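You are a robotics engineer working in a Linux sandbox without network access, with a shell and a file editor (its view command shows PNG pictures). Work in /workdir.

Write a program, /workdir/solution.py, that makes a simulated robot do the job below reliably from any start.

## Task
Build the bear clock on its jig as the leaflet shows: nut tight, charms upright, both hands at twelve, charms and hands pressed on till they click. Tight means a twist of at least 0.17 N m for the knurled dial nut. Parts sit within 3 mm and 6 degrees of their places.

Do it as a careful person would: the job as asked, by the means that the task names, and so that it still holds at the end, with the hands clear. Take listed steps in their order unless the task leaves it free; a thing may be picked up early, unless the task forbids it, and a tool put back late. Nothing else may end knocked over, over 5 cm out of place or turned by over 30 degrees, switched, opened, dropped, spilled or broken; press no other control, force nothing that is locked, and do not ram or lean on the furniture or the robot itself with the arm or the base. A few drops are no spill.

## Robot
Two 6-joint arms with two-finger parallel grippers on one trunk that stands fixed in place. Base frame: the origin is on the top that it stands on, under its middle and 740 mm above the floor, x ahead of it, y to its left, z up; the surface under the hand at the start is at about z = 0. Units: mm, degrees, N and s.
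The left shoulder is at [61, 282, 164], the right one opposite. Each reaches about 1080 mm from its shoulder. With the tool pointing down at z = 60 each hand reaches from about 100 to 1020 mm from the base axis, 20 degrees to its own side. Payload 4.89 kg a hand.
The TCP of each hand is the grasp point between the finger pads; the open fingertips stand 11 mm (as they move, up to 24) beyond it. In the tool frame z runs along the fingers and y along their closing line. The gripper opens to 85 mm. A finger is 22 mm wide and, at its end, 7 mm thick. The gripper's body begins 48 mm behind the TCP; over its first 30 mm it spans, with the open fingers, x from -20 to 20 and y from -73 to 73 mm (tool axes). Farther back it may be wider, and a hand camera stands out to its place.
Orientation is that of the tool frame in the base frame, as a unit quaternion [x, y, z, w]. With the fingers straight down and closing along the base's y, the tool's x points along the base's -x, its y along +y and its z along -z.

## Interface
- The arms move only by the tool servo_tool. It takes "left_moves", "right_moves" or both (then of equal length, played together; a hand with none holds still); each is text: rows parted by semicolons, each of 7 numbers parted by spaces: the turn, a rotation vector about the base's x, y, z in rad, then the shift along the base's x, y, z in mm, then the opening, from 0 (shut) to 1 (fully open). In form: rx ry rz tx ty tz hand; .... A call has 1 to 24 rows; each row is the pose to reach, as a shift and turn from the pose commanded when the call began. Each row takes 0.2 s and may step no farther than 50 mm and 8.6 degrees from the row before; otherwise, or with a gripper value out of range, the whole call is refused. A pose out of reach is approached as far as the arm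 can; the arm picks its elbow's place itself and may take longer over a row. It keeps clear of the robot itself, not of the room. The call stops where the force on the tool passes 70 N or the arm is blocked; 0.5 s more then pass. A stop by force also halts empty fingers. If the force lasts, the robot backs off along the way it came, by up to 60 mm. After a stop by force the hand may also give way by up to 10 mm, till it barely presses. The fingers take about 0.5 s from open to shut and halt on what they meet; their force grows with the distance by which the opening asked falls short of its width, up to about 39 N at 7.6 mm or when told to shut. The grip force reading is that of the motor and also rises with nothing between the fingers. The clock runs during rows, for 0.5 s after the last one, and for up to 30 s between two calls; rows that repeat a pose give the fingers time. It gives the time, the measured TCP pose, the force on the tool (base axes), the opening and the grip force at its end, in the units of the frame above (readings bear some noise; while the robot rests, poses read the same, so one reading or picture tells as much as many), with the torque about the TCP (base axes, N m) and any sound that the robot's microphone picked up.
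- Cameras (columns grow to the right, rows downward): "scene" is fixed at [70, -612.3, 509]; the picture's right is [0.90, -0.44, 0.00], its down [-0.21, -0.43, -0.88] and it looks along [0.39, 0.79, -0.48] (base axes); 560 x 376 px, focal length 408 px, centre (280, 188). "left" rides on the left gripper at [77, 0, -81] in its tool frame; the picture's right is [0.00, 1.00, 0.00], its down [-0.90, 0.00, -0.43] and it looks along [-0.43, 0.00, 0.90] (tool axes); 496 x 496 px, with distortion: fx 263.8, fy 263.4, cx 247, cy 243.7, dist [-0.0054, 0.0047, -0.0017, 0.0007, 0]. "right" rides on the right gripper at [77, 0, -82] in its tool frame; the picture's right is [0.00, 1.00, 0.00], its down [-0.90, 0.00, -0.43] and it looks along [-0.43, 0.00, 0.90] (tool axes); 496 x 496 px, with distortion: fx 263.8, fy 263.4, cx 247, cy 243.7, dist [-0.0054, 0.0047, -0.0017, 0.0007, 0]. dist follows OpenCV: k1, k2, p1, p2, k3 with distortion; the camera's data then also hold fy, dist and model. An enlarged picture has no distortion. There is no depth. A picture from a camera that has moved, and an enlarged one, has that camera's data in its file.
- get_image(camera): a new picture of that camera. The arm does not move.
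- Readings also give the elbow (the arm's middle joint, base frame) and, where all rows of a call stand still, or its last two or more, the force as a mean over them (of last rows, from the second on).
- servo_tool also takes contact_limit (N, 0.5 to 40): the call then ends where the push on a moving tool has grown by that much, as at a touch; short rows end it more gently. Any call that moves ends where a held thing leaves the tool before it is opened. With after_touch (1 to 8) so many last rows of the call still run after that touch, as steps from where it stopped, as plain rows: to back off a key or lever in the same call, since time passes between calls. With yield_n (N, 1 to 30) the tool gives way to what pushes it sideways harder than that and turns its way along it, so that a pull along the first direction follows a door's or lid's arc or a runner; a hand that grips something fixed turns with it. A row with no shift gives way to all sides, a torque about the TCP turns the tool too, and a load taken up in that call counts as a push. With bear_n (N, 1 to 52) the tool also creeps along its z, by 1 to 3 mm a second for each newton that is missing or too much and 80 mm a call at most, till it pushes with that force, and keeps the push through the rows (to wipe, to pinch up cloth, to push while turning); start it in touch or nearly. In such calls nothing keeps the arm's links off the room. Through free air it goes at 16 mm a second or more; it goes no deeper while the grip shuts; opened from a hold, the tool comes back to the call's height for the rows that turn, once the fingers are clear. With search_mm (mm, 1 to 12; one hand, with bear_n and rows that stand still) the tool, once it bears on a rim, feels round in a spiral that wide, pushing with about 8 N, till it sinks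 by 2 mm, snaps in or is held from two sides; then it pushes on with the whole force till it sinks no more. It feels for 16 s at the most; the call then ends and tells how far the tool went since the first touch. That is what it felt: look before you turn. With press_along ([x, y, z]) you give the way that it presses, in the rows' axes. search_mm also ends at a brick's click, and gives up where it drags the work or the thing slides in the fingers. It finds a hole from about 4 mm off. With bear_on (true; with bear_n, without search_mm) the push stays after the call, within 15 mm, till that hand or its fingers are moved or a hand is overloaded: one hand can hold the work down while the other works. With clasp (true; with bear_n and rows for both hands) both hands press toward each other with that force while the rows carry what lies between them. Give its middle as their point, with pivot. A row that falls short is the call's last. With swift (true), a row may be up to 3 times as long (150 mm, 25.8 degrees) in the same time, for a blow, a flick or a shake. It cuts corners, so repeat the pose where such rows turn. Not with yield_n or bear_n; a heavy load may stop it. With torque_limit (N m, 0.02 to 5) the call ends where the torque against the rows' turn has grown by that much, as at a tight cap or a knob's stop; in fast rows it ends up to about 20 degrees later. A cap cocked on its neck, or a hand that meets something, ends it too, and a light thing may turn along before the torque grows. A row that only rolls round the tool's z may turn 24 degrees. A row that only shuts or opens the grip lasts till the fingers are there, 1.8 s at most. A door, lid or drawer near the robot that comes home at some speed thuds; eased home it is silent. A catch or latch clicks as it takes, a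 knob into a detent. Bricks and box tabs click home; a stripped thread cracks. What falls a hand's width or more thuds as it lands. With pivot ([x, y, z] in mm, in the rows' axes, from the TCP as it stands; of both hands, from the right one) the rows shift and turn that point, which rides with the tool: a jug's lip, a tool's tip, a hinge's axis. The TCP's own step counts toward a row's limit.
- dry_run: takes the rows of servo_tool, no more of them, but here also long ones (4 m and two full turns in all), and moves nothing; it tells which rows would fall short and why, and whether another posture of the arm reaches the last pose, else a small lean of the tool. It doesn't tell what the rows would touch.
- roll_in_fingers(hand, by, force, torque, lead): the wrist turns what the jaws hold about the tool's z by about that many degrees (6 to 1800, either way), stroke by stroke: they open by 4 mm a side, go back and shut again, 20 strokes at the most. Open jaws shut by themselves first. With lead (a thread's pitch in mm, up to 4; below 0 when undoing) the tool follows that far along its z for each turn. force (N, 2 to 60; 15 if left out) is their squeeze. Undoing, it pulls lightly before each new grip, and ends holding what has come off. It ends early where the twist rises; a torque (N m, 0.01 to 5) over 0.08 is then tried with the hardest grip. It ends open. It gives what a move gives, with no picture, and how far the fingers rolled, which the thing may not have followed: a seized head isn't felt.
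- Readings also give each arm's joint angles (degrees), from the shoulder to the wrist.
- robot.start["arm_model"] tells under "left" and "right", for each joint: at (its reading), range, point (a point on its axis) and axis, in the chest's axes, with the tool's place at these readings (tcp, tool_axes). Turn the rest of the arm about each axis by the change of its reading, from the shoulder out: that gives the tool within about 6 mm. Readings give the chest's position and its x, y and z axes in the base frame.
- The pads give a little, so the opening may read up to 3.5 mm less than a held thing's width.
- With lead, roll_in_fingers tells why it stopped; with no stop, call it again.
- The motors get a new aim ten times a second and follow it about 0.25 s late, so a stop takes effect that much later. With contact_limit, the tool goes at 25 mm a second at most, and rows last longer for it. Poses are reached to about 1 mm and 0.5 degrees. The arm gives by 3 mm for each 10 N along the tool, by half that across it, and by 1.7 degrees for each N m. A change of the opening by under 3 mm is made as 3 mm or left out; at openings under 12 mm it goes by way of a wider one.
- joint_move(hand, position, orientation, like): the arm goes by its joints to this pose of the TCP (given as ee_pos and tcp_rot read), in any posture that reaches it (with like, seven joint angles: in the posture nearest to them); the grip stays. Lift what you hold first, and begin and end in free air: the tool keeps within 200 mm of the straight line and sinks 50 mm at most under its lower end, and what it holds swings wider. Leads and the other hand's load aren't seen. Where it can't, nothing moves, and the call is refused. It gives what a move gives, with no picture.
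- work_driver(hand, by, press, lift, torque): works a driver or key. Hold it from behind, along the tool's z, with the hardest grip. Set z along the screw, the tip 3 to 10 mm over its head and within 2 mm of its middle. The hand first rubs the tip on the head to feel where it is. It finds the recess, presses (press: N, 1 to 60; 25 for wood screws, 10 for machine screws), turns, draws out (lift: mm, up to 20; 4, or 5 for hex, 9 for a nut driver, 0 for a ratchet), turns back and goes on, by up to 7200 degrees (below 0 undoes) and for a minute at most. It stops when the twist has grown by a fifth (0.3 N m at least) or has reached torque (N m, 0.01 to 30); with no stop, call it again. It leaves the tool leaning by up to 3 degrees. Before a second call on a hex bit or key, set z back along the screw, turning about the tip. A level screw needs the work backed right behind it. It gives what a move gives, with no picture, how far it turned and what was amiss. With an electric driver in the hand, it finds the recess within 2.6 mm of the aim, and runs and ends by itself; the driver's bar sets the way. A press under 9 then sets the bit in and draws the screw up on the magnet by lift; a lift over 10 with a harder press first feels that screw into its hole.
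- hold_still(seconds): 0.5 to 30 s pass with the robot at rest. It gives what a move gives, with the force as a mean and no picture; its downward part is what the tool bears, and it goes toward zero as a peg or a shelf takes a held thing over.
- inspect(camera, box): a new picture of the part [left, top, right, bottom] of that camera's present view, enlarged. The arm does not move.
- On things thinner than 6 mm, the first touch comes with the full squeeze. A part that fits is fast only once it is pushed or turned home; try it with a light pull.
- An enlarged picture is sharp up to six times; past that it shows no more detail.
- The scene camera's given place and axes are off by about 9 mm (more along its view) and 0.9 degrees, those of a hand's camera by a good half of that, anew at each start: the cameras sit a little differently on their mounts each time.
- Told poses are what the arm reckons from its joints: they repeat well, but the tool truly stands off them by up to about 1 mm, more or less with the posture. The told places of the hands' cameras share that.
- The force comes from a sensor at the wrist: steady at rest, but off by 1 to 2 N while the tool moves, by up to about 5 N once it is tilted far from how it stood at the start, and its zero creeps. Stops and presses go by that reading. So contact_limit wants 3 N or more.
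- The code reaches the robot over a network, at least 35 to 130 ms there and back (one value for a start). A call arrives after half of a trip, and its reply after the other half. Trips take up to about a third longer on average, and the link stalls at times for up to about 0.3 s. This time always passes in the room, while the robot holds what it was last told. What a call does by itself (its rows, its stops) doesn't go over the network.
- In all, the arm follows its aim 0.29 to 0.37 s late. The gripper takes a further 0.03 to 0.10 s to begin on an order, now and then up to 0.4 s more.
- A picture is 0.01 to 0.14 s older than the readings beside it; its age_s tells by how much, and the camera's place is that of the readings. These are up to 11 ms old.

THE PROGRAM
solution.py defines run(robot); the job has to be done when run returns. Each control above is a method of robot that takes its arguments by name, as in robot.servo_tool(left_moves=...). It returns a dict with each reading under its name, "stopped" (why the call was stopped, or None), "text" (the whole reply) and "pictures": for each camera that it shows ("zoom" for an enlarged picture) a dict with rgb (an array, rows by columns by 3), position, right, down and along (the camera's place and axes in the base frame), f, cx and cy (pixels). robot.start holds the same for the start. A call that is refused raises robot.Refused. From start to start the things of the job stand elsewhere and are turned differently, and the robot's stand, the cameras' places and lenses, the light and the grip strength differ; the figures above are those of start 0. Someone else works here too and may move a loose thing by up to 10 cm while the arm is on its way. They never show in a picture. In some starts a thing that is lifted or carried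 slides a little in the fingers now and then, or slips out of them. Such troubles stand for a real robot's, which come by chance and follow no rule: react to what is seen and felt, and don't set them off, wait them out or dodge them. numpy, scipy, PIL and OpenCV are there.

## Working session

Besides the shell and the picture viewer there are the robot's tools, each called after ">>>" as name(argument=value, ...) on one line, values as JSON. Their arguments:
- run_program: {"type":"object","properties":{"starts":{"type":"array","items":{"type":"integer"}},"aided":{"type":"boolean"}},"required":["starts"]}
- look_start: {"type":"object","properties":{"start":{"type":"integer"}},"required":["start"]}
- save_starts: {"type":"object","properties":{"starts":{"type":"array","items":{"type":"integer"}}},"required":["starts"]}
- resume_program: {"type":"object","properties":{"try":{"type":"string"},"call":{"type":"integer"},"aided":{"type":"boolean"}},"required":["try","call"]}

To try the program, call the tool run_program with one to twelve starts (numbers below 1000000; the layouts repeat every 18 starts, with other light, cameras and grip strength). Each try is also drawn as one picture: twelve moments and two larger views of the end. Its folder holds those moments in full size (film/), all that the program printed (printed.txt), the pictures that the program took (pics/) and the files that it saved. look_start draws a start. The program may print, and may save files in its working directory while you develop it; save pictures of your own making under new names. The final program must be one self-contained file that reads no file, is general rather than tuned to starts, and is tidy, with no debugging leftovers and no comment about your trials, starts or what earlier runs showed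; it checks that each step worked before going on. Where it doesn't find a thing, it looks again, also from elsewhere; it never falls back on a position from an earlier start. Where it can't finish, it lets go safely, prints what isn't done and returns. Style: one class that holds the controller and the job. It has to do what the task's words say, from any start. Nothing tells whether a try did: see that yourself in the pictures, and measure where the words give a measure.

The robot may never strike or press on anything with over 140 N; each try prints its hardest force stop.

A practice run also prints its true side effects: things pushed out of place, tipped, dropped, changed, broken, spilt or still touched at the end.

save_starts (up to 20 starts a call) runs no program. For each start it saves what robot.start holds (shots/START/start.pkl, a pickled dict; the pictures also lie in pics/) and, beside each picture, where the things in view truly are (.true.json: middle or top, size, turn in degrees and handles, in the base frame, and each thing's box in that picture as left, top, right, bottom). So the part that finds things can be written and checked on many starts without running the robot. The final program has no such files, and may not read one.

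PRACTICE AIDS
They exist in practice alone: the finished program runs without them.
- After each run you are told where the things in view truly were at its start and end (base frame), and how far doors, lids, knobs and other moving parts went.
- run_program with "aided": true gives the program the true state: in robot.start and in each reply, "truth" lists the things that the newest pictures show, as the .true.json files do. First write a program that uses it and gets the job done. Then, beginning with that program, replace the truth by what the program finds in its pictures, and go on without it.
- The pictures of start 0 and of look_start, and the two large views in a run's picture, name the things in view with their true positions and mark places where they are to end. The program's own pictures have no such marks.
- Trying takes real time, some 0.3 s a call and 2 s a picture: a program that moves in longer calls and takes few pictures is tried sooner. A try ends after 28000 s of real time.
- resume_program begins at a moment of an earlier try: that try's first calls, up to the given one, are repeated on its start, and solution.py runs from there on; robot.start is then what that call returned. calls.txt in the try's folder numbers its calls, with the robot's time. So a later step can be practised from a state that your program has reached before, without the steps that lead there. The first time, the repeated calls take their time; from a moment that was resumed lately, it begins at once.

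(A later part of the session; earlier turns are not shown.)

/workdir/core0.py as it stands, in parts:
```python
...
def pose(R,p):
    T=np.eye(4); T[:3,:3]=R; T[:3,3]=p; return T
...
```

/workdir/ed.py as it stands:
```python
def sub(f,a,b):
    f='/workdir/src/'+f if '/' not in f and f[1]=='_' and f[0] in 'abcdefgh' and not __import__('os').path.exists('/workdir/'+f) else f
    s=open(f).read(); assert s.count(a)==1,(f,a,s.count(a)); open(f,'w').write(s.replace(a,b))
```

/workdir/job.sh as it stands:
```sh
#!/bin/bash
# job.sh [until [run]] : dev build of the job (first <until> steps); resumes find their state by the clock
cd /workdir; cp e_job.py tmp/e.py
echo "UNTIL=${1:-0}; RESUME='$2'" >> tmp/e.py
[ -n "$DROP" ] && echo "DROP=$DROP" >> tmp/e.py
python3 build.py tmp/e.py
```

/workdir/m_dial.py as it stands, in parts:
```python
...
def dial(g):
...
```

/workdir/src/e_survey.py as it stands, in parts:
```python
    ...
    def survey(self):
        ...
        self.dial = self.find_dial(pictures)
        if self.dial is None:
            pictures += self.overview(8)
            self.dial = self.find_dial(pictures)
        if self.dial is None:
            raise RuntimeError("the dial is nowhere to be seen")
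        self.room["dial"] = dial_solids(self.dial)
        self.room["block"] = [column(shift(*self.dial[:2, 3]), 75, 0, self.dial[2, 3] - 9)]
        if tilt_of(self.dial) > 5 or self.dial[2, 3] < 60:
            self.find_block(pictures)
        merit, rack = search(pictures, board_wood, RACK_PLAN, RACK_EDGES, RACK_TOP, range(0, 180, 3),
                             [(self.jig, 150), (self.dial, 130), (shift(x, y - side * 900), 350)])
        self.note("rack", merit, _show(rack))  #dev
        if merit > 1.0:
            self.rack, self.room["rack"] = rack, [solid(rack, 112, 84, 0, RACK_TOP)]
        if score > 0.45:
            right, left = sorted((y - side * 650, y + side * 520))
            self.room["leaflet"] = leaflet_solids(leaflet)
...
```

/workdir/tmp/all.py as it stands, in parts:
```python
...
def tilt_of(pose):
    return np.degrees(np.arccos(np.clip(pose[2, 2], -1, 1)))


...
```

```bash
cd /workdir && export OMP_NUM_THREADS=1; grep -n "self.block" src/*.py | cut -c1-170; grep " block " runs/02[3-9]*/log.txt runs/03[0-7]*/log.txt | sed 's/runs.//;s/.log.txt//' | cut -c1-110; cat src/f_parts.py src/h_fit.py
```

```text
src/d_motion.py:26:        self.jig = self.rack = self.dial = self.block = None
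src/e_survey.py:61:            self.block, self.room["block"] = pose, [solid(pose, 50, 50, 0, 60)]
src/i_dial.py:18:        if self.block is None and (tilt_of(pose) > 5 or pose[2, 3] < 60):
023_start21:  38   55.8 block 0.0 (0.0 0.0 0.0 yaw 0.0 tilt 0.0)
023_start21:  98  154.5 block 0.0 (0.0 0.0 0.0 yaw 0.0 tilt 0.0)
023_start3:  39   55.3 block 1.46 (224.5 430.7 0.0 yaw -2.1 tilt 0.0)
023_start8:  38   58.3 block 0.0 (0.0 0.0 0.0 yaw 0.0 tilt 0.0)
023_start8: 105  170.0 block 0.8 (189.4 546.4 0.0 yaw 15.7 tilt 0.0)
024_start3:  39   54.7 block 1.63 (224.4 430.6 0.0 yaw -2.1 tilt 0.0)
030_start62:  37   56.5 block 0.95 (189.4 544.5 0.0 yaw 15.7 tilt 0.0)
031_start62:  37   56.5 block 1.0 (189.6 544.5 0.0 yaw 15.7 tilt 0.0)
031_start75:  38   53.5 block 1.32 (223.5 428.4 0.0 yaw -2.5 tilt 0.0)
035_start75:  38   53.8 block 1.31 (223.3 428.2 0.0 yaw -2.3 tilt 0.0)
035_start80:  38   56.1 block 0.98 (189.0 545.9 0.0 yaw 15.3 tilt 0.0)
037_start73: 116  184.4 block 0.75 (726.7 773.3 0.0 yaw 0.7 tilt 0.0)
037_start75:  38   53.2 block 1.45 (223.4 428.7 0.0 yaw 87.8 tilt 0.0)
037_start79: 123  189.9 block 0.8 (150.1 1029.1 0.0 yaw 25.4 tilt 0.0)
037_start80:  38   56.1 block 1.04 (188.9 546.3 0.0 yaw 15.7 tilt 0.0)

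    # ------------------------------------------------------------------------ finding parts

    def landing(self, picture, pixel, kind):
        """Where a part seen at the pixel would lie, or None if the line of sight meets no place for one."""
        line = on_plane(picture, pixel, np.arange(min(280, picture.camera[2, 3]), -3, -2)[:, None])
        first = {name: min(np.argmax(np.r_[distance_to(body, line) < 0, True]) for body in group)
                 for name, group in self.room.items() if name not in ("clutter", "unexplored", "movement") and group}
        support = min(first, key=first.get)
        place = line[max(0, first[support] - 6)]
        taken = [((self.dial @ offset)[:3, 3], 19 if name == kind else 10 * (kind not in POINTERS)) for name, offset in self.mounted]
        if support == "dial":
            taken += [(spot, 19) for spot in apply(self.dial, lifted(EARS * 1.05, 10))]
        if (support in ("leaflet", "mast", "walls") or place[0] < -30 or any(np.linalg.norm((place - spot)[:2]) < radius for spot, radius in taken)
                or any(distance_to(body, place) < 0 for body in PEDESTALS + self.room["unexplored"][::3] * ("leaflet" in self.room))):
            return None
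        return place

    def sightings(self, picture, kind):
        """The patches in a picture that may be parts of the kind, each with its place."""
        found, model = [], KINDS[kind]
        depth = np.linalg.norm(on_plane(picture, [PICTURE / 2] * 2, 10) - picture.camera[:3, 3])
        for outline in blobs(picture, kind, depth):
            middle, sides, _ = cv2.minAreaRect(outline)
            place = self.landing(picture, middle, kind)
            if place is not None:
                sight = place - picture.camera[:3, 3]
                scale = sight @ picture.camera[:3, 2] / picture.focal
                area = cv2.contourArea(outline) * scale ** 2 * (unit(sight) @ picture.camera[:3, 2])
                if model.length[0] < max(sides) * scale < model.length[1] and model.area[0] < area < model.area[1]:
                    found.append(Record(place=place, outline=outline))
        return found

    def gather_hints(self, pictures):
        """Notes where parts seem to lie."""
        for picture, kind in product(pictures, self.hints):
            for seen in self.sightings(picture, kind):
                known = [hint for hint in self.hints[kind] if np.linalg.norm((hint.place - seen.place)[:2]) < 25]
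                if known:
                    known[0].votes += 1
                else:
                    self.hints[kind].append(Record(place=seen.place, votes=1))
        self.room["movement"] = [column(shift(*hint.place[:2]), 52, 0, 56) for hint in self.hints.get("movement", ())]

    def forget(self, kind, place):
        self.hints[kind] = [hint for hint in self.hints[kind] if np.linalg.norm((hint.place - place)[:2]) > 25]

    def floating(self, kind, pose):
        """How far a part in this pose is above its support. A peg may stick in a hole of a board."""
        bodies = self.obstacles(("clutter", "unexplored", "movement", "walls", "mast"))
        whole, body = (min(distance_to(body, apply(pose, points)).min() for body in bodies)
                       for points in (KINDS[kind].hull, KINDS[kind].corners))
        return body - 0.35 if whole < -4 and tilt_of(pose) < 12 and pose[2, 3] > 4 else whole

    def unrest(self, kind, pose):
        return max(0.0, abs(self.floating(kind, pose)) - 1.5)

    def recognise(self, kind, pictures, views, near):
        """The pose of the part whose patches the views show, and a merit up to 1."""
        poses, misses = guess_poses(views, kind, near)
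        likely = np.argsort(misses + 0.15 * (1 - poses[:, 2, 2]))[:120]
        likely = likely[np.argsort([misses[index] + 0.06 * self.unrest(kind, poses[index]) for index in likely])]
        upright = np.argsort(misses + 100 * (poses[:, 2, 2] < 0.99))[:4 if KINDS[kind].period > 1 else 1]
        tried, best = [], (None, 0.0)
        for guess in poses[np.r_[upright, likely]]:
            if len(tried) < 16 and best[1] < 0.75 and all(apart(guess, other)[1] > 20 for other in tried):
                pose, merit = fit_part(pictures, kind, guess, (50, 50, 50, 8, 8, 40), by_colour=True)
                merit -= 0.03 * self.unrest(kind, pose) + 0.1 * (tilt_of(pose) > 110)
                tried.append(guess)
                best = max(best, (pose, merit), key=lambda found: found[1])
        self.tried = len(tried)  #dev
        if best[1] > 0.3 and tilt_of(best[0]) < 6:
            level = fit_part(pictures, kind, planar(*best[0][:3, 3], yaw_of(best[0])), (3, 3, 3, 0.01, 0.01, 5))
            return level if level[1] > best[1] - 0.08 else best
        return best

    def examine(self, hand, kind, place):
        """Looks closely at a place from up to three sides. Returns the part there, or None, and the number of looks."""
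        pictures, views = [], []
        for slant in (32, 32, 20):
            picture = self.look(hand, place, 160 + KINDS[kind].length[1], 90 + KINDS[kind].length[1], slant, pictures)
            if picture is None:
                break
            pictures.append(picture)
            seen = sorted(self.sightings(picture, kind), key=lambda patch: np.linalg.norm(patch.place - place))
            if seen and np.linalg.norm(seen[0].place - place) < (25 if views else 50):
                views.append((picture, seen[0].outline))
                place = seen[0].place
            if len(pictures) > 1:
                pose, merit = self.recognise(kind, pictures, views, place) if views else (None, 0.0)
                self.note("examined", kind, place, len(views), merit, pose is not None and (_show(pose), round(self.floating(kind, pose), 1)))  #dev
                if merit > (0.6 if len(pictures) == 2 else 0.45):
                    if kind == "nut" and pose[:3, 2] @ self.nut_face < 0:
                        pose = pose @ NUT_FLIP
                    if kind == "movement":
                        pose = best_quarter(pictures, pose, HANGER_EDGES)
                    gap = self.floating(kind, pose)
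                    return Record(kind=kind, pose=shift(z=-gap * (gap < 2.5)) @ pose, pictures=pictures), len(pictures)
                if merit < 0.2:
                    break
        if pictures:
            self.gather_hints([self.photograph(hand, place, 480)])
        return None, len(pictures)

    def awkwardness(self, hand, place):
        """A cost for working at a place with a hand: close to its base, far out, or after a change of arms."""
        distance = np.linalg.norm((place - SHOULDER[hand])[..., :2], axis=-1)
        return 5 * ramp(distance, 270, 170) + 4 * ramp(distance, 850, 920) + 1.5 * (hand != self.active)

    def identify(self, kind, hint):
        """The part that a hint points to, or None; the hint is used up."""
        self.forget(kind, hint.place)
        for hand in sorted(self.calibrated, key=lambda hand: self.awkwardness(hand, hint.place)):
            part, looks = self.examine(hand, kind, hint.place)
            if part:
                self.forget(kind, part.pose[:3, 3])
                part.relayed = hint.votes >= RELAYED
            if part or looks > 1:
                return part
        return None

    def locate(self, kind):
        """Finds a loose part of the kind, searching the bench again when the hints run out."""
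        for slant in (None, 34, 12, 45):
            if slant:
                self.gather_hints(self.overview(slant))
            tried = [np.full(3, np.inf)]
            while True:
                hints = [hint for hint in self.hints[kind] if np.linalg.norm(tried - hint.place, axis=1).min() > 20]
                if not hints:
                    break
                hint = max(hints, key=lambda hint: 25 * hint.votes - np.linalg.norm(hint.place - self.jig[:3, 3]))
                tried.append(hint.place)
                part = self.identify(kind, hint)
                if part:
                    return part
        raise RuntimeError("no loose %s is to be seen" % kind)

    # ------------------------------------------------------------------------ fitting small parts

    def seat_of(self, kind, offset):
        return (self.jig if kind == "movement" else self.dial) @ offset

    def sight_seat(self, hand, kind, offset, hiding):
        """Measures a seat from where the hand is, by the jig or the dial; the part itself is at hiding."""
        seat = self.seat_of(kind, offset)
        picture = self.photograph(hand, seat[:3, 3], 340)
        for name, pose in [(kind, hiding)] + [(name, self.dial @ place) for name, place in self.mounted]:
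            picture.robot[cv2.dilate(silhouette(picture, KINDS[name].layers, pose), np.ones((5, 5), np.uint8)) > 0] = 1
        base, agreement, _ = fit_pose([picture], seat @ inverse(offset), printed(JIG_EDGES if kind == "movement" else DIAL_EDGES),
                                      [5, 4, 3, 2, 1.5, 1, 0.7], slack=[3, 3, 1, 0.1, 0.1, 3])
        self.note("base", agreement, _show(base))  #dev
        if agreement < 0.4:
            return seat
        if kind != "movement":
            self.dial = planar(*base[:2, 3], DIAL_TOP, yaw_of(base))
        return base @ offset

    def hold_over(self, hand, kind, offset, held):
        """Carries a part over its seat and measures both.

        Returns how the part is held, and the tool's pose with the part seated, which is None
        where the part sits too badly in the fingers.
        """
        above = shift(z=ENTRY[kind] + 24) @ self.seat_of(kind, offset) @ inverse(held)
        measured = self.measure_held(hand, kind, held) if self.travel(hand, above) and self.holding(hand) else None
        if measured is None:
            return held, None
        seat = self.sight_seat(hand, kind, offset, self.tool(hand) @ measured)
        if KINDS[kind].period == 1:
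            measured = measured @ turn("z", yaw_of(inverse(self.tool(hand) @ measured) @ seat))
        seated = seat @ inverse(measured)
        fits = tilt_of(seated @ DOWN) < (5 if kind == "nut" else 25) and self.can_seat(hand, kind, seated, self.width(hand), -1.5)
        return measured, seated if fits else None

    def bring(self, kind, offset):
        """Fetches a part to above its seat. Returns the hand, how the part is held and the tool's pose with it seated."""
        for _ in range(12):
            seat = self.seat_of(kind, offset)
            hand, grip, straight = self.take(self.locate(kind), seat)
            if hand is None:
                continue
            if kind == "movement":
                self.room["movement"] = []
            held, seated = self.hold_over(hand, kind, offset, inverse(grip.pose)) if straight else (inverse(grip.pose), None)
            if seated is not None:
                return hand, held, seated
            self.put_aside(hand, kind, held, seat)
        raise RuntimeError("the %s cannot be brought to its place" % kind)

    def put_aside(self, hand, kind, held, seat):
        """Puts the held part down for a better grip, or looks for it if it is gone."""
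        if self.holding(hand):
            measured = self.measure_held(hand, kind, held)
            self.set_down(hand, kind, held if measured is None else measured, seat)
        else:
            self.recover(hand, kind, self.tool(hand)[:3, 3])

    def clicked(self):
        return self.heard.rfind("snap") > self.heard.rfind("pop")

    def push(self, hand, seated, force, depth):
        """Pushes down, at most by a depth past a pose, till the force is felt. Returns by how much the tool is short."""
        goal = shift(z=-depth) @ seated
        self.slide(hand, goal, step=max(1.0, apart(self.tool(hand), goal)[0] / 21), contact_limit=force)
        self.note("pushed", force, (self.tool(hand) - seated)[:3, 3], self.heard.split(), self.state["stopped"] is not None)  #dev
        return self.tool(hand)[2, 3] - seated[2, 3]

    def insert(self, hand, kind, seated, feel):
        """Lowers the held part into its seat; with feel, it feels round for the way in. Returns by how much it is short.

        A clock hand is only threaded on: once it has clicked, it cannot be set straight.
        """
        above = shift(z=ENTRY[kind] + 3) @ seated
        self.slide(hand, above)
        self.settle(hand, above)
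        self.heard = ""
        force, depth = (22, 10) if kind in CHARMS else (7, 5)
        if kind in POINTERS:
            seated, depth, feel = shift(z=2) @ seated, 1, True
        short = self.push(hand, seated, force, depth)
        if feel and short > 2.5 and not self.clicked() and self.holding(hand):
            self.follow(hand, [self.tool(hand)] * 2, bear_n=force, search_mm=3, press_along=[0, 0, -1])
            short = self.tool(hand)[2, 3] - seated[2, 3]
            self.note("SEARCHED", (self.tool(hand) - seated)[:3, 3], self.heard.split())  #dev
        if kind in CHARMS and short < 4.5 and not self.clicked():
            short = self.push(hand, seated, 32, 14)
        return 0.0 if self.clicked() else short

    def place(self, kind, offset):
        """Brings a part into its seat and lets go. Returns the hand and how it held the part, None if it did not go in."""
        hand, held, seated = self.bring(kind, offset)
        for attempt in range(3):
            short = self.insert(hand, kind, seated, attempt > 0)
            upside_down = kind == "nut" and short < -3
            if short < 2.5 and not upside_down:
                self.let_go(hand, 6)
                self.slide(hand, shift(z=STANDOFF) @ self.tool(hand), step=12)
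                return hand, held
            self.slide(hand, shift(z=ENTRY[kind] + 24) @ seated, step=10)
            held, seated = (held @ NUT_FLIP, None) if upside_down else self.hold_over(hand, kind, offset, held)
            if seated is None:
                break
        self.put_aside(hand, kind, held, self.seat_of(kind, offset))
        return hand, None

    def inspect_seat(self, hand, kind, offset):
        """From above a seat: its pose and that of the part in it, which is None if none is seen."""
        model = KINDS[kind]
        seat = self.sight_seat(hand, kind, offset, self.seat_of(kind, offset))
        picture = self.photograph(hand, apply(seat, model.centre), model.length[1] + 30)
        best = None, 0.4
        for yaw in sorted(range(-63, 64, 7), key=abs)[:None if kind in POINTERS else 9]:
            if best[1] < 0.65:
                found = fit_part([picture], kind, seat @ turn("z", yaw), (0.15, 0.15, 2, 0.05, 0.05, 6))
                best = max(best, found, key=lambda one: one[1])
        self.note("seated", kind, best[1], best[0] is not None and _show(inverse(seat) @ best[0]))  #dev
        return seat, best[0]

    def turn_home(self, hand, pose, seat, held, width):
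        """Takes a seated part again and turns it upright."""
        start = planar(*seat[:2, 3], pose[2, 3], yaw_of(pose)) @ inverse(held)
        self.opening[hand] = width + 6
        self.slide(hand, start @ shift(z=-STANDOFF), rest=3)
        if self.close_on(hand, start, width):
            self.slide(hand, planar(*seat[:2, 3], pose[2, 3], yaw_of(seat)) @ inverse(held), rest=2)
            self.let_go(hand, 6)
            self.slide(hand, shift(z=STANDOFF) @ self.tool(hand), step=12)

    def press_on(self, hand, kind, seat):
        """Presses on the top of a part with the fingertips."""
        above, opening = self.tool(hand), self.opening[hand]
        touching = planar(*apply(seat, [0, 0, KINDS[kind].layers[0][2] + 0.5 + fingertip(0)]), yaw_of(above @ DOWN)) @ DOWN
        self.set_opening(hand, 9 if kind == "hour hand" else 6)
        self.slide(hand, shift(z=12) @ touching, rest=1)
        self.settle(hand, shift(z=12) @ touching, 0.7)
        self.push(hand, touching, 38, 15)
        self.slide(hand, above, step=12)
        self.set_opening(hand, opening)

    def retouch(self, hand, kind, offset, held):
        """Turns and presses a seated part till a picture shows that it sits right. Tells whether it does."""
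        width, before, overshoot, presses = self.opening[hand] - 6, 0.0, 0.0, 0
        for attempt in range(12):
            if kind in POINTERS:
                self.set_opening(hand, FULL_OPENING)
            seat, pose = self.inspect_seat(hand, kind, offset)
            if pose is None and not self.clicked():
                return False
            error = np.eye(4) if pose is None else inverse(seat) @ pose
            wrong = wrap(yaw_of(error), KINDS[kind].period)
            if abs(wrong) > min(5, (2 if kind in POINTERS and not self.clicked() else 3.5) + attempt / 3):
                self.note("TURN HOME")  #dev
                before, overshoot = wrong, overshoot + 3 if abs(wrong - before) < 2 else 1.0
                self.turn_home(hand, pose, seat @ turn("z", -np.sign(wrong) * overshoot), held, width)
            elif kind in CLICKING and not self.clicked() and (presses < 2 or error[2, 3] > 0.8):
                self.note("PRESS ON")  #dev
                presses += 1
                self.press_on(hand, kind, seat)
            else:
                return True
        return False

    def fit(self, kind, offset):
        """Mounts a part and returns the hand that did."""
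        for _ in range(5):
            hand, held = self.place(kind, offset)
            if held is not None:
                if self.retouch(hand, kind, offset, held):
                    return hand
                if self.clicked():
                    break
                self.recover(hand, kind, self.seat_of(kind, offset)[:3, 3])
        raise RuntimeError("the %s does not sit right in its place" % kind)
```

```bash
cd /workdir && export OMP_NUM_THREADS=1; python3 - <<'E'
from ed import sub
sub('/workdir/src/d_motion.py','self.jig = self.rack = self.dial = self.block = None','self.jig = self.rack = self.dial = None\n        self.block_known = False')
sub('/workdir/src/e_survey.py','self.block, self.room["block"] = pose, [solid','self.block_known, self.room["block"] = True, [solid')
sub('/workdir/src/e_survey.py','''        if tilt_of(self.dial) > 5 or self.dial[2, 3] < 60:
''','''        self.block_known = tilt_of(self.dial) < 5 and self.dial[2, 3] > 60
        if not self.block_known:
''')
sub('/workdir/src/i_dial.py','if self.block is None and (tilt_of(pose) > 5 or pose[2, 3] < 60):','if not self.block_known:')
E
DROP="{'dial':0.25}" ./job.sh 2
```

```text
2120 lines
```

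>>> run_program(starts=[73])

```text
start 73: the program ran to its end; ended at 212 s after 129 calls; force stops 0; side effects: none; picture: runs/039_start73/film.png
truly, at the start (base frame, mm): clock movement middle [576.0, -38.0, 27.0], turned -69.0 degrees; bear dial middle [269.0, 533.0, 65.0], turned -85.0 degrees; knurled dial nut middle [460.0, 188.0, 5.0], turned 64.0 degrees; pegged bear middle [298.0, 128.0, 9.0], turned -156.0 degrees; pegged bear middle [230.0, 13.0, 16.0], turned -85.0 degrees; pegged bear middle [230.0, -43.0, 16.0], turned -97.0 degrees; pegged bear middle [230.0, -99.0, 16.0], turned -84.0 degrees; pegged heart middle [552.0, 273.0, 9.0], turned -31.0 degrees; pegged heart middle [159.0, -27.0, 9.0], turned -61.0 degrees; pegged heart middle [118.0, 27.0, 9.0], turned 173.0 degrees; pegged star middle [292.0, -186.0, 9.0], turned 87.0 degrees; pegged star middle [340.0, -213.0, 9.0], turned 97.0 degrees; pegged star middle [488.0, 270.0, 9.0], turned -9.0 degrees; pegged star middle [427.0, 135.0, 9.0], turned -115.0 degrees; hour hand middle [476.0, 27.0, 5.0], turned 43.0 degrees; minute hand middle [497.0, -157.0, 6.0], turned 127.0 degrees
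truly, at the end (base frame, mm): clock movement middle [316.0, 260.0, 73.0], turned -90.0 degrees; bear dial middle [308.0, 260.0, 67.0], turned -90.0 degrees; knurled dial nut middle [460.0, 188.0, 5.0], turned 64.0 degrees; pegged bear middle [298.0, 128.0, 9.0], turned -156.0 degrees; pegged bear middle [230.0, 13.0, 16.0], turned -85.0 degrees; pegged bear middle [230.0, -43.0, 16.0], turned -97.0 degrees; pegged bear middle [230.0, -99.0, 16.0], turned -84.0 degrees; pegged heart middle [552.0, 273.0, 9.0], turned -31.0 degrees; pegged heart middle [75.0, 112.0, 9.0], turned 131.0 degrees; pegged heart middle [159.0, -27.0, 9.0], turned -61.0 degrees; pegged heart middle [118.0, 27.0, 9.0], turned 173.0 degrees; pegged star middle [292.0, -186.0, 9.0], turned 87.0 degrees; pegged star middle [340.0, -213.0, 9.0], turned 97.0 degrees; pegged star middle [488.0, 270.0, 9.0], turned -9.0 degrees; pegged star middle [427.0, 135.0, 9.0], turned -115.0 degrees; hour hand middle [476.0, 27.0, 5.0], turned 43.0 degrees
The clock is built.
done 2 clock 212.1
cpu 20 s
```

>>> run_program(starts=[75,77,84,85,86,87,88,89,92,93,98,99])

```text
start 75: the program ran to its end; ended at 319 s after 201 calls; force stops 0; side effects: none; picture: runs/040_start75/film.png
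truly, at the start (base frame, mm): clock movement middle [582.0, -278.0, 27.0], turned 148.0 degrees; bear dial middle [496.0, 447.0, 5.0], turned 141.0 degrees; knurled dial nut middle [433.0, -30.0, 5.0], turned -98.0 degrees; pegged bear middle [240.0, -253.0, 10.0], turned -4.0 degrees; pegged heart middle [426.0, 148.0, 8.0], turned 31.0 degrees; pegged heart middle [500.0, 217.0, 9.0], turned -42.0 degrees; pegged star middle [469.0, 50.0, 9.0], turned -84.0 degrees; pegged star middle [555.0, -68.0, 9.0], turned -32.0 degrees; hour hand middle [490.0, -53.0, 5.0], turned 38.0 degrees; minute hand middle [618.0, -121.0, 6.0], turned -22.0 degrees; leaflet middle [686.0, 180.0, 133.0], turned -90.0 degrees; thumb nut middle [435.0, -380.0, 7.0], turned -90.0 degrees; thumb nut middle [375.0, -380.0, 7.0], turned -90.0 degrees; bridge bar middle [400.0, -450.0, 6.0], turned -90.0 degrees; bridge bar middle [400.0, -520.0, 6.0], turned -90.0 degrees; top bearing middle [305.0, -380.0, 16.0], turned -95.0 degrees
truly, at the end (base frame, mm): clock movement middle [317.0, 160.0, 73.0], turned -90.0 degrees; bear dial middle [309.0, 159.0, 67.0], turned -90.0 degrees; knurled dial nut middle [421.0, -25.0, 5.0], turned -101.0 degrees; pegged bear middle [96.0, 96.0, 9.0], turned -20.0 degrees; pegged bear middle [233.0, -104.0, 16.0], turned -84.0 degrees; pegged bear middle [235.0, -160.0, 16.0], turned -95.0 degrees; pegged bear middle [240.0, -253.0, 10.0], turned -4.0 degrees; pegged heart middle [93.0, -37.0, 9.0], turned -152.0 degrees; pegged heart middle [426.0, 148.0, 8.0], turned 31.0 degrees; pegged heart middle [500.0, 217.0, 9.0], turned -42.0 degrees; pegged heart middle [322.0, -259.0, 9.0], turned -142.0 degrees; pegged star middle [580.0, -48.0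, 9.0], turned 30.0 degrees; pegged star middle [552.0, -80.0, 9.0], turned -71.0 degrees; pegged star middle [127.0, -124.0, 9.0], turned 130.0 degrees; pegged star middle [265.0, -6.0, 8.0], turned 36.0 degrees; hour hand middle [490.0, -53.0, 5.0], turned 38.0 degrees
The clock is built.
done 2 clock 319.3
cpu 32 s

start 77: the program ran to its end; ended at 282 s after 183 calls; force stops 0; side effects: none; picture: runs/040_start77/film.png
truly, at the start (base frame, mm): clock movement middle [476.0, 118.0, 27.0], turned 98.0 degrees; bear dial middle [382.0, 505.0, 65.0], turned -89.0 degrees; knurled dial nut middle [399.0, 107.0, 5.0], turned 174.0 degrees; pegged bear middle [89.0, 50.0, 9.0], turned 56.0 degrees; pegged bear middle [180.0, 7.0, 16.0], turned -97.0 degrees; pegged bear middle [101.0, -66.0, 9.0], turned 74.0 degrees; pegged heart middle [274.0, -150.0, 9.0], turned 94.0 degrees; pegged heart middle [381.0, 250.0, 8.0], turned 22.0 degrees; pegged heart middle [406.0, 190.0, 9.0], turned -177.0 degrees; pegged heart middle [374.0, 60.0, 9.0], turned -3.0 degrees; pegged star middle [396.0, 370.0, 9.0], turned 11.0 degrees; pegged star middle [74.0, -121.0, 9.0], turned -153.0 degrees; pegged star middle [59.0, 232.0, 9.0], turned -22.0 degrees; hour hand middle [378.0, -22.0, 5.0], turned -81.0 degrees; minute hand middle [547.0, -61.0, 6.0], turned -142.0 degrees; wooden block middle [384.0, 505.0, 30.0], turned -89.0 degrees
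truly, at the end (base frame, mm): clock movement middle [266.0, 311.0, 73.0], turned -90.0 degrees; bear dial middle [258.0, 311.0, 67.0], turned -90.0 degrees; knurled dial nut middle [399.0, 107.0, 5.0], turned 174.0 degrees; pegged bear middle [141.0, 95.0, 9.0], turned 94.0 degrees; pegged bear middle [89.0, 50.0, 9.0], turned 56.0 degrees; pegged bear middle [180.0, 7.0, 16.0], turned -97.0 degrees; pegged bear middle [101.0, -66.0, 9.0], turned 74.0 degrees; pegged heart middle [274.0, -150.0, 9.0], turned 94.0 degrees; pegged heart middle [381.0, 250.0, 8.0], turned 22.0 degrees; pegged heart middle [406.0, 190.0, 9.0], turned -177.0 degrees; pegged heart middle [374.0, 60.0, 9.0], turned -3.0 degrees; pegged star middle [498.0, 231.0, 9.0], turned 66.0 degrees; pegged star middle [396.0, 370.0, 9.0], turned 11.0 degrees; pegged star middle [74.0, -121.0, 9.0], turned -153.0 degrees; pegged star middle [59.0, 232.0, 9.0], turned -22.0 degrees; hour hand middle [378.0, -22.0, 5.0], turned -81.0 degrees
The clock is built.
done 2 clock 281.7
cpu 21 s

start 84: the program ran to its end; ended at 273 s after 177 calls; force stops 0; side effects: none; picture: runs/040_start84/film.png
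truly, at the start (base frame, mm): clock movement middle [488.0, 357.0, 27.0], turned -62.0 degrees; bear dial middle [313.0, 624.0, 65.0], turned -59.0 degrees; knurled dial nut middle [519.0, 176.0, 5.0], turned -1.0 degrees; pegged bear middle [84.0, 201.0, 9.0], turned 77.0 degrees; pegged bear middle [230.0, 113.0, 16.0], turned -85.0 degrees; pegged bear middle [191.0, 10.0, 10.0], turned 103.0 degrees; pegged bear middle [230.0, -77.0, 9.0], turned -86.0 degrees; pegged heart middle [398.0, 92.0, 9.0], turned -59.0 degrees; pegged heart middle [442.0, 274.0, 9.0], turned 52.0 degrees; pegged heart middle [242.0, 227.0, 9.0], turned -68.0 degrees; pegged star middle [116.0, 264.0, 9.0], turned 85.0 degrees; pegged star middle [490.0, 76.0, 9.0], turned -35.0 degrees; pegged star middle [445.0, 160.0, 9.0], turned 175.0 degrees; pegged star middle [165.0, 73.0, 9.0], turned -142.0 degrees; hour hand middle [424.0, 28.0, 5.0], turned -89.0 degrees; minute hand middle [477.0, -82.0, 6.0], turned -42.0 degrees
truly, at the end (base frame, mm): clock movement middle [316.0, 359.0, 73.0], turned -90.0 degrees; bear dial middle [308.0, 359.0, 67.0], turned -91.0 degrees; knurled dial nut middle [519.0, 176.0, 5.0], turned -1.0 degrees; pegged bear middle [84.0, 201.0, 9.0], turned 77.0 degrees; pegged bear middle [230.0, 113.0, 16.0], turned -85.0 degrees; pegged bear middle [191.0, 10.0, 10.0], turned 103.0 degrees; pegged bear middle [230.0, -77.0, 9.0], turned -86.0 degrees; pegged heart middle [398.0, 92.0, 9.0], turned -59.0 degrees; pegged heart middle [442.0, 274.0, 9.0], turned 52.0 degrees; pegged heart middle [242.0, 227.0, 9.0], turned -68.0 degrees; pegged heart middle [53.0, 92.0, 9.0], turned -176.0 degrees; pegged star middle [116.0, 264.0, 9.0], turned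 85.0 degrees; pegged star middle [490.0, 76.0, 9.0], turned -35.0 degrees; pegged star middle [445.0, 160.0, 9.0], turned 175.0 degrees; pegged star middle [165.0, 73.0, 9.0], turned -142.0 degrees; hour hand middle [424.0, 28.0, 5.0], turned -89.0 degrees
The clock is built.
done 2 clock 273.3
cpu 20 s

start 85: the program ran to its end; ended at 304 s after 183 calls; force stops 0; side effects: none; picture: runs/040_start85/film.png
truly, at the start (base frame, mm): clock movement middle [494.0, 425.0, 27.0], turned 66.0 degrees; bear dial middle [304.0, 652.0, 65.0], turned -109.0 degrees; knurled dial nut middle [405.0, 101.0, 5.0], turned -127.0 degrees; pegged bear middle [133.0, 276.0, 9.0], turned -157.0 degrees; pegged bear middle [76.0, 221.0, 9.0], turned 55.0 degrees; pegged bear middle [192.0, 37.0, 10.0], turned 114.0 degrees; pegged bear middle [276.0, -92.0, 9.0], turned -156.0 degrees; pegged heart middle [124.0, 4.0, 9.0], turned 149.0 degrees; pegged heart middle [179.0, 283.0, 9.0], turned 24.0 degrees; pegged heart middle [527.0, 176.0, 9.0], turned 48.0 degrees; pegged heart middle [363.0, 210.0, 8.0], turned 93.0 degrees; pegged star middle [151.0, 199.0, 9.0], turned -163.0 degrees; pegged star middle [499.0, 95.0, 9.0], turned 72.0 degrees; pegged star middle [419.0, 240.0, 9.0], turned -158.0 degrees; pegged star middle [438.0, 186.0, 9.0], turned -171.0 degrees; hour hand middle [427.0, -8.0, 5.0], turned -115.0 degrees
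truly, at the end (base frame, mm): clock movement middle [317.0, 359.0, 73.0], turned -90.0 degrees; bear dial middle [309.0, 359.0, 67.0], turned -89.0 degrees; knurled dial nut middle [405.0, 101.0, 5.0], turned -127.0 degrees; pegged bear middle [133.0, 276.0, 9.0], turned -157.0 degrees; pegged bear middle [76.0, 221.0, 9.0], turned 55.0 degrees; pegged bear middle [192.0, 37.0, 10.0], turned 114.0 degrees; pegged bear middle [276.0, -92.0, 9.0], turned -156.0 degrees; pegged heart middle [124.0, 4.0, 9.0], turned 149.0 degrees; pegged heart middle [179.0, 283.0, 9.0], turned 24.0 degrees; pegged heart middle [527.0, 176.0, 9.0], turned 48.0 degrees; pegged heart middle [363.0, 210.0, 8.0], turned 93.0 degrees; pegged star middle [151.0, 199.0, 9.0], turned -163.0 degrees; pegged star middle [499.0, 95.0, 9.0], turned 72.0 degrees; pegged star middle [419.0, 240.0, 9.0], turned -158.0 degrees; pegged star middle [438.0, 186.0, 9.0], turned -171.0 degrees; hour hand middle [427.0, -8.0, 5.0], turned -115.0 degrees
The clock is built.
done 2 clock 303.5
cpu 19 s

start 86: the program ran to its end; ended at 262 s after 168 calls; force stops 0; side effects: none; picture: runs/040_start86/film.png
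truly, at the start (base frame, mm): clock movement middle [568.0, -173.0, 27.0], turned -172.0 degrees; knurled dial nut middle [537.0, 56.0, 5.0], turned -95.0 degrees; pegged bear middle [80.0, 185.0, 9.0], turned 124.0 degrees; pegged bear middle [139.0, 133.0, 9.0], turned 100.0 degrees; pegged bear middle [230.0, -43.0, 16.0], turned -97.0 degrees; pegged bear middle [147.0, -119.0, 9.0], turned -114.0 degrees; pegged heart middle [253.0, 139.0, 9.0], turned 106.0 degrees; pegged heart middle [373.0, -191.0, 9.0], turned -60.0 degrees; pegged heart middle [179.0, -204.0, 9.0], turned 51.0 degrees; pegged heart middle [466.0, 88.0, 9.0], turned -178.0 degrees; pegged star middle [272.0, -139.0, 9.0], turned -109.0 degrees; pegged star middle [482.0, 220.0, 9.0], turned 55.0 degrees; pegged star middle [413.0, 81.0, 9.0], turned 70.0 degrees; pegged star middle [131.0, -8.0, 9.0], turned 93.0 degrees; hour hand middle [554.0, -48.0, 5.0], turned -91.0 degrees; minute hand middle [459.0, -118.0, 6.0], turned -56.0 degrees
truly, at the end (base frame, mm): bear dial middle [307.0, 259.0, 67.0], turned -89.0 degrees; knurled dial nut middle [537.0, 56.0, 5.0], turned -95.0 degrees; pegged bear middle [80.0, 185.0, 9.0], turned 124.0 degrees; pegged bear middle [139.0, 133.0, 9.0], turned 100.0 degrees; pegged bear middle [230.0, -43.0, 16.0], turned -97.0 degrees; pegged bear middle [147.0, -119.0, 9.0], turned -114.0 degrees; pegged heart middle [253.0, 139.0, 9.0], turned 106.0 degrees; pegged heart middle [373.0, -191.0, 9.0], turned -60.0 degrees; pegged heart middle [179.0, -204.0, 9.0], turned 51.0 degrees; pegged heart middle [466.0, 88.0, 9.0], turned -178.0 degrees; pegged star middle [272.0, -139.0, 9.0], turned -109.0 degrees; pegged star middle [482.0, 220.0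, 9.0], turned 55.0 degrees; pegged star middle [413.0, 81.0, 9.0], turned 70.0 degrees; pegged star middle [131.0, -8.0, 9.0], turned 93.0 degrees; hour hand middle [554.0, -48.0, 5.0], turned -91.0 degrees; minute hand middle [459.0, -118.0, 6.0], turned -56.0 degrees
The clock is built.
done 2 clock 262.2
cpu 21 s

start 87: the program ran to its end; ended at 301 s after 182 calls; force stops 0; side effects: none; picture: runs/040_start87/film.png
truly, at the start (base frame, mm): clock movement middle [453.0, 411.0, 27.0], turned -16.0 degrees; bear dial middle [212.0, 562.0, 65.0], turned -107.0 degrees; pegged bear middle [78.0, 211.0, 9.0], turned -81.0 degrees; pegged bear middle [180.0, 63.0, 16.0], turned -85.0 degrees; pegged bear middle [180.0, 7.0, 16.0], turned -97.0 degrees; pegged bear middle [163.0, -124.0, 9.0], turned 24.0 degrees; pegged heart middle [91.0, 46.0, 9.0], turned 179.0 degrees; pegged heart middle [237.0, 177.0, 9.0], turned 58.0 degrees; pegged heart middle [423.0, 286.0, 9.0], turned -23.0 degrees; pegged heart middle [25.0, 208.0, 9.0], turned 91.0 degrees; pegged star middle [380.0, 85.0, 9.0], turned -83.0 degrees; pegged star middle [536.0, 103.0, 9.0], turned 105.0 degrees; minute hand middle [396.0, -157.0, 6.0], turned 18.0 degrees; leaflet middle [640.0, 394.0, 133.0], turned -95.0 degrees; leaflet middle [649.0, -560.0, 133.0], turned -90.0 degrees; thumb nut middle [385.0, -230.0, 7.0], turned -90.0 degrees
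truly, at the end (base frame, mm): clock movement middle [267.0, 309.0, 73.0], turned -90.0 degrees; bear dial middle [258.0, 309.0, 67.0], turned -90.0 degrees; knurled dial nut middle [416.0, 151.0, 5.0], turned -62.0 degrees; pegged bear middle [78.0, 211.0, 9.0], turned -81.0 degrees; pegged bear middle [180.0, 63.0, 16.0], turned -85.0 degrees; pegged bear middle [180.0, 7.0, 16.0], turned -97.0 degrees; pegged bear middle [163.0, -124.0, 9.0], turned 24.0 degrees; pegged heart middle [91.0, 46.0, 9.0], turned 179.0 degrees; pegged heart middle [237.0, 177.0, 9.0], turned 58.0 degrees; pegged heart middle [423.0, 286.0, 9.0], turned -23.0 degrees; pegged heart middle [25.0, 208.0, 9.0], turned 91.0 degrees; pegged star middle [309.0, -139.0, 9.0], turned -12.0 degrees; pegged star middle [380.0, 85.0, 9.0], turned -83.0 degrees; pegged star middle [536.0, 103.0, 9.0], turned 105.0 degrees; pegged star middle [434.0, 97.0, 9.0], turned -85.0 degrees; hour hand middle [483.0, 6.0, 5.0], turned -82.0 degrees
The clock is built.
done 2 clock 301.2
cpu 20 s

start 88: the program ran to its end; ended at 280 s after 183 calls; force stops 0; side effects: none; picture: runs/040_start88/film.png
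truly, at the start (base frame, mm): clock movement middle [434.0, 63.0, 27.0], turned 160.0 degrees; bear dial middle [405.0, 558.0, 65.0], turned -84.0 degrees; knurled dial nut middle [568.0, 72.0, 5.0], turned -51.0 degrees; pegged bear middle [230.0, 69.0, 16.0], turned -90.0 degrees; pegged bear middle [230.0, 13.0, 16.0], turned -85.0 degrees; pegged bear middle [230.0, -43.0, 16.0], turned -97.0 degrees; pegged bear middle [347.0, -206.0, 9.0], turned 75.0 degrees; pegged heart middle [336.0, 129.0, 9.0], turned -171.0 degrees; pegged heart middle [496.0, 180.0, 9.0], turned -116.0 degrees; pegged star middle [470.0, -186.0, 9.0], turned 36.0 degrees; pegged star middle [524.0, 301.0, 9.0], turned -86.0 degrees; pegged star middle [511.0, 31.0, 9.0], turned -112.0 degrees; hour hand middle [580.0, 9.0, 5.0], turned -64.0 degrees; minute hand middle [473.0, -113.0, 6.0], turned -45.0 degrees; leaflet middle [656.0, 326.0, 133.0], turned -90.0 degrees; thumb nut middle [435.0, -280.0, 7.0], turned -90.0 degrees
truly, at the end (base frame, mm): bear dial middle [309.0, 260.0, 67.0], turned -89.0 degrees; knurled dial nut middle [568.0, 72.0, 5.0], turned -51.0 degrees; pegged bear middle [230.0, 69.0, 16.0], turned -90.0 degrees; pegged bear middle [230.0, 13.0, 16.0], turned -85.0 degrees; pegged bear middle [230.0, -43.0, 16.0], turned -97.0 degrees; pegged bear middle [347.0, -206.0, 9.0], turned 75.0 degrees; pegged heart middle [242.0, -192.0, 9.0], turned 158.0 degrees; pegged heart middle [336.0, 129.0, 9.0], turned -171.0 degrees; pegged heart middle [496.0, 180.0, 9.0], turned -116.0 degrees; pegged heart middle [266.0, 135.0, 9.0], turned -150.0 degrees; pegged star middle [470.0, -186.0, 9.0], turned 36.0 degrees; pegged star middle [524.0, 301.0, 9.0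], turned -86.0 degrees; pegged star middle [511.0, 31.0, 9.0], turned -112.0 degrees; pegged star middle [185.0, 132.0, 9.0], turned -102.0 degrees; hour hand middle [580.0, 9.0, 5.0], turned -64.0 degrees; minute hand middle [473.0, -113.0, 6.0], turned -45.0 degrees
The clock is built.
done 2 clock 280.4
cpu 23 s

start 89: the program ran to its end; ended at 304 s after 186 calls; force stops 0; side effects: none; picture: runs/040_start89/film.png
truly, at the start (base frame, mm): clock movement middle [480.0, 359.0, 27.0], turned -103.0 degrees; bear dial middle [306.0, 594.0, 65.0], turned -124.0 degrees; knurled dial nut middle [521.0, 132.0, 5.0], turned -49.0 degrees; pegged bear middle [340.0, 228.0, 9.0], turned 57.0 degrees; pegged bear middle [230.0, 113.0, 16.0], turned -85.0 degrees; pegged bear middle [230.0, 1.0, 16.0], turned -84.0 degrees; pegged heart middle [554.0, -19.0, 9.0], turned -100.0 degrees; pegged heart middle [284.0, 113.0, 16.0], turned -84.0 degrees; pegged heart middle [186.0, 334.0, 10.0], turned 36.0 degrees; pegged heart middle [261.0, 204.0, 10.0], turned 75.0 degrees; pegged star middle [273.0, -84.0, 9.0], turned -63.0 degrees; pegged star middle [431.0, 257.0, 12.0], turned -25.0 degrees; pegged star middle [514.0, 46.0, 9.0], turned -9.0 degrees; pegged star middle [115.0, 138.0, 9.0], turned -146.0 degrees; hour hand middle [436.0, 127.0, 5.0], turned -116.0 degrees; minute hand middle [451.0, -69.0, 6.0], turned -91.0 degrees
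truly, at the end (base frame, mm): clock movement middle [315.0, 359.0, 73.0], turned -90.0 degrees; bear dial middle [307.0, 360.0, 67.0], turned -91.0 degrees; knurled dial nut middle [521.0, 132.0, 5.0], turned -49.0 degrees; pegged bear middle [340.0, 228.0, 9.0], turned 57.0 degrees; pegged bear middle [230.0, 113.0, 16.0], turned -85.0 degrees; pegged bear middle [102.0, 213.0, 9.0], turned -107.0 degrees; pegged bear middle [230.0, 1.0, 16.0], turned -84.0 degrees; pegged heart middle [554.0, -19.0, 9.0], turned -100.0 degrees; pegged heart middle [284.0, 113.0, 16.0], turned -84.0 degrees; pegged heart middle [561.0, -142.0, 9.0], turned -73.0 degrees; pegged heart middle [261.0, 204.0, 10.0], turned 75.0 degrees; pegged star middle [273.0, -84.0, 9.0], turned -63.0 degrees; pegged star middle [431.0, 257.0, 12.0], turned -25.0 degrees; pegged star middle [514.0, 46.0, 9.0], turned -9.0 degrees; pegged star middle [115.0, 138.0, 9.0], turned -146.0 degrees; hour hand middle [436.0, 127.0, 5.0], turned -116.0 degrees
The clock is built.
done 2 clock 303.8
cpu 20 s

start 92: the program ran to its end; ended at 341 s after 209 calls; force stops 0; side effects: none; picture: runs/040_start92/film.png
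truly, at the start (base frame, mm): clock movement middle [440.0, 178.0, 27.0], turned 161.0 degrees; bear dial middle [340.0, 636.0, 65.0], turned -106.0 degrees; knurled dial nut middle [529.0, 44.0, 5.0], turned -115.0 degrees; pegged bear middle [284.0, 206.0, 10.0], turned -86.0 degrees; pegged bear middle [230.0, 113.0, 16.0], turned -85.0 degrees; pegged bear middle [230.0, 57.0, 16.0], turned -97.0 degrees; pegged bear middle [251.0, -76.0, 9.0], turned 1.0 degrees; pegged heart middle [452.0, 283.0, 9.0], turned -77.0 degrees; pegged heart middle [541.0, -42.0, 9.0], turned 8.0 degrees; pegged heart middle [526.0, 97.0, 9.0], turned -2.0 degrees; pegged star middle [177.0, 254.0, 9.0], turned -95.0 degrees; pegged star middle [120.0, 118.0, 9.0], turned 90.0 degrees; pegged star middle [459.0, 91.0, 9.0], turned -9.0 degrees; pegged star middle [563.0, 158.0, 9.0], turned 2.0 degrees; hour hand middle [463.0, 29.0, 5.0], turned -69.0 degrees; minute hand middle [473.0, -39.0, 6.0], turned -128.0 degrees
truly, at the end (base frame, mm): clock movement middle [316.0, 359.0, 73.0], turned -90.0 degrees; bear dial middle [308.0, 359.0, 67.0], turned -90.0 degrees; knurled dial nut middle [529.0, 44.0, 5.0], turned -115.0 degrees; pegged bear middle [284.0, 206.0, 10.0], turned -86.0 degrees; pegged bear middle [230.0, 113.0, 16.0], turned -85.0 degrees; pegged bear middle [230.0, 57.0, 16.0], turned -97.0 degrees; pegged bear middle [251.0, -76.0, 9.0], turned 1.0 degrees; pegged heart middle [581.0, -143.0, 9.0], turned 56.0 degrees; pegged heart middle [452.0, 283.0, 9.0], turned -77.0 degrees; pegged heart middle [541.0, -42.0, 9.0], turned 8.0 degrees; pegged heart middle [526.0, 97.0, 9.0], turned -2.0 degrees; pegged star middle [302.0, -80.0, 9.0], turned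 -93.0 degrees; pegged star middle [120.0, 118.0, 9.0], turned 90.0 degrees; pegged star middle [459.0, 91.0, 9.0], turned -9.0 degrees; pegged star middle [563.0, 158.0, 9.0], turned 2.0 degrees; hour hand middle [463.0, 29.0, 5.0], turned -69.0 degrees
The clock is built.
done 2 clock 341.4
cpu 24 s

start 93: the program ran to its end; ended at 292 s after 178 calls; force stops 0; side effects: none; picture: runs/040_start93/film.png
truly, at the start (base frame, mm): clock movement middle [582.0, -278.0, 27.0], turned 148.0 degrees; bear dial middle [496.0, 447.0, 5.0], turned 141.0 degrees; knurled dial nut middle [433.0, -30.0, 5.0], turned -98.0 degrees; pegged bear middle [233.0, -104.0, 16.0], turned -84.0 degrees; pegged bear middle [235.0, -160.0, 16.0], turned -95.0 degrees; pegged bear middle [240.0, -253.0, 10.0], turned -4.0 degrees; pegged heart middle [426.0, 148.0, 8.0], turned 31.0 degrees; pegged heart middle [500.0, 217.0, 9.0], turned -42.0 degrees; pegged heart middle [322.0, -259.0, 9.0], turned -142.0 degrees; pegged star middle [469.0, 50.0, 9.0], turned -84.0 degrees; pegged star middle [555.0, -68.0, 9.0], turned -32.0 degrees; pegged star middle [265.0, -6.0, 8.0], turned 36.0 degrees; hour hand middle [490.0, -53.0, 5.0], turned 38.0 degrees; minute hand middle [618.0, -121.0, 6.0], turned -22.0 degrees; leaflet middle [686.0, 180.0, 133.0], turned -90.0 degrees; thumb nut middle [435.0, -380.0, 7.0], turned -90.0 degrees
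truly, at the end (base frame, mm): clock movement middle [316.0, 159.0, 73.0], turned -90.0 degrees; bear dial middle [307.0, 159.0, 67.0], turned -90.0 degrees; knurled dial nut middle [433.0, -30.0, 5.0], turned -98.0 degrees; pegged bear middle [96.0, 96.0, 9.0], turned -20.0 degrees; pegged bear middle [233.0, -104.0, 16.0], turned -84.0 degrees; pegged bear middle [235.0, -160.0, 16.0], turned -95.0 degrees; pegged bear middle [240.0, -253.0, 10.0], turned -4.0 degrees; pegged heart middle [93.0, -37.0, 9.0], turned -152.0 degrees; pegged heart middle [426.0, 148.0, 8.0], turned 31.0 degrees; pegged heart middle [500.0, 217.0, 9.0], turned -42.0 degrees; pegged heart middle [322.0, -259.0, 9.0], turned -142.0 degrees; pegged star middle [469.0, 50.0, 9.0], turned -84.0 degrees; pegged star middle [555.0, -68.0, 9.0], turned -32.0 degrees; pegged star middle [127.0, -124.0, 9.0], turned 130.0 degrees; pegged star middle [265.0, -6.0, 8.0], turned 36.0 degrees; hour hand middle [490.0, -53.0, 5.0], turned 38.0 degrees
The clock is built.
done 2 clock 292.3
cpu 23 s

start 98: the program ran to its end; ended at 332 s after 199 calls; force stops 1, the hardest at 75 N; side effects: none; picture: runs/040_start98/film.png
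truly, at the start (base frame, mm): clock movement middle [450.0, 169.0, 27.0], turned -87.0 degrees; bear dial middle [277.0, 615.0, 46.0], turned -83.0 degrees; knurled dial nut middle [476.0, 82.0, 5.0], turned -106.0 degrees; pegged bear middle [170.0, 197.0, 9.0], turned -14.0 degrees; pegged bear middle [113.0, 176.0, 9.0], turned 142.0 degrees; pegged bear middle [153.0, -24.0, 9.0], turned -13.0 degrees; pegged heart middle [302.0, 237.0, 8.0], turned 37.0 degrees; pegged heart middle [435.0, 329.0, 9.0], turned 2.0 degrees; pegged heart middle [86.0, -42.0, 9.0], turned -85.0 degrees; pegged heart middle [421.0, 78.0, 9.0], turned -19.0 degrees; pegged star middle [540.0, 139.0, 9.0], turned 94.0 degrees; pegged star middle [537.0, 33.0, 9.0], turned 122.0 degrees; pegged star middle [500.0, 312.0, 9.0], turned -151.0 degrees; pegged star middle [359.0, 217.0, 9.0], turned 47.0 degrees; hour hand middle [451.0, 23.0, 5.0], turned -79.0 degrees; minute hand middle [392.0, -71.0, 6.0], turned -66.0 degrees
truly, at the end (base frame, mm): clock movement middle [317.0, 360.0, 73.0], turned -90.0 degrees; bear dial middle [309.0, 360.0, 67.0], turned -89.0 degrees; knurled dial nut middle [476.0, 82.0, 5.0], turned -106.0 degrees; pegged bear middle [153.0, 165.0, 9.0], turned 118.0 degrees; pegged bear middle [113.0, 176.0, 9.0], turned 142.0 degrees; pegged bear middle [97.0, 103.0, 9.0], turned 42.0 degrees; pegged bear middle [153.0, -24.0, 9.0], turned -13.0 degrees; pegged heart middle [302.0, 237.0, 8.0], turned 37.0 degrees; pegged heart middle [435.0, 329.0, 9.0], turned 2.0 degrees; pegged heart middle [86.0, -42.0, 9.0], turned -85.0 degrees; pegged heart middle [421.0, 78.0, 9.0], turned -19.0 degrees; pegged star middle [532.0, 127.0, 8.0], turned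 72.0 degrees; pegged star middle [537.0, 33.0, 9.0], turned 122.0 degrees; pegged star middle [500.0, 312.0, 9.0], turned -151.0 degrees; pegged star middle [572.0, 149.0, 9.0], turned -51.0 degrees; hour hand middle [451.0, 23.0, 5.0], turned -79.0 degrees
The clock is built.
done 2 clock 331.7
cpu 26 s

start 99: the program ran to its end; ended at 269 s after 173 calls; force stops 0; side effects: none; picture: runs/040_start99/film.png
truly, at the start (base frame, mm): clock movement middle [508.0, 372.0, 27.0], turned -9.0 degrees; bear dial middle [246.0, 606.0, 65.0], turned -78.0 degrees; knurled dial nut middle [409.0, 151.0, 5.0], turned 164.0 degrees; pegged bear middle [230.0, 169.0, 16.0], turned -90.0 degrees; pegged bear middle [97.0, 165.0, 9.0], turned 77.0 degrees; pegged bear middle [147.0, 101.0, 9.0], turned 3.0 degrees; pegged bear middle [89.0, -8.0, 9.0], turned -20.0 degrees; pegged heart middle [601.0, 102.0, 9.0], turned 177.0 degrees; pegged heart middle [272.0, -99.0, 9.0], turned 83.0 degrees; pegged heart middle [509.0, 243.0, 9.0], turned -32.0 degrees; pegged heart middle [512.0, 164.0, 9.0], turned -174.0 degrees; pegged star middle [132.0, -103.0, 9.0], turned -58.0 degrees; pegged star middle [454.0, 281.0, 9.0], turned 132.0 degrees; pegged star middle [506.0, 76.0, 9.0], turned -147.0 degrees; pegged star middle [151.0, 195.0, 9.0], turned -120.0 degrees; hour hand middle [432.0, 92.0, 5.0], turned 57.0 degrees
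truly, at the end (base frame, mm): clock movement middle [316.0, 360.0, 73.0], turned -89.0 degrees; bear dial middle [308.0, 360.0, 67.0], turned -89.0 degrees; knurled dial nut middle [409.0, 151.0, 5.0], turned 164.0 degrees; pegged bear middle [230.0, 169.0, 16.0], turned -90.0 degrees; pegged bear middle [97.0, 165.0, 9.0], turned 77.0 degrees; pegged bear middle [147.0, 101.0, 9.0], turned 3.0 degrees; pegged bear middle [89.0, -8.0, 9.0], turned -20.0 degrees; pegged heart middle [601.0, 102.0, 9.0], turned 177.0 degrees; pegged heart middle [272.0, -99.0, 9.0], turned 83.0 degrees; pegged heart middle [509.0, 243.0, 9.0], turned -32.0 degrees; pegged heart middle [512.0, 164.0, 9.0], turned -174.0 degrees; pegged star middle [132.0, -103.0, 9.0], turned -58.0 degrees; pegged star middle [454.0, 281.0, 9.0], turned 132.0 degrees; pegged star middle [506.0, 76.0, 9.0], turned -147.0 degrees; pegged star middle [151.0, 195.0, 9.0], turned -120.0 degrees; hour hand middle [432.0, 92.0, 5.0], turned 57.0 degrees
The clock is built.
done 2 clock 268.8
cpu 17 s
```

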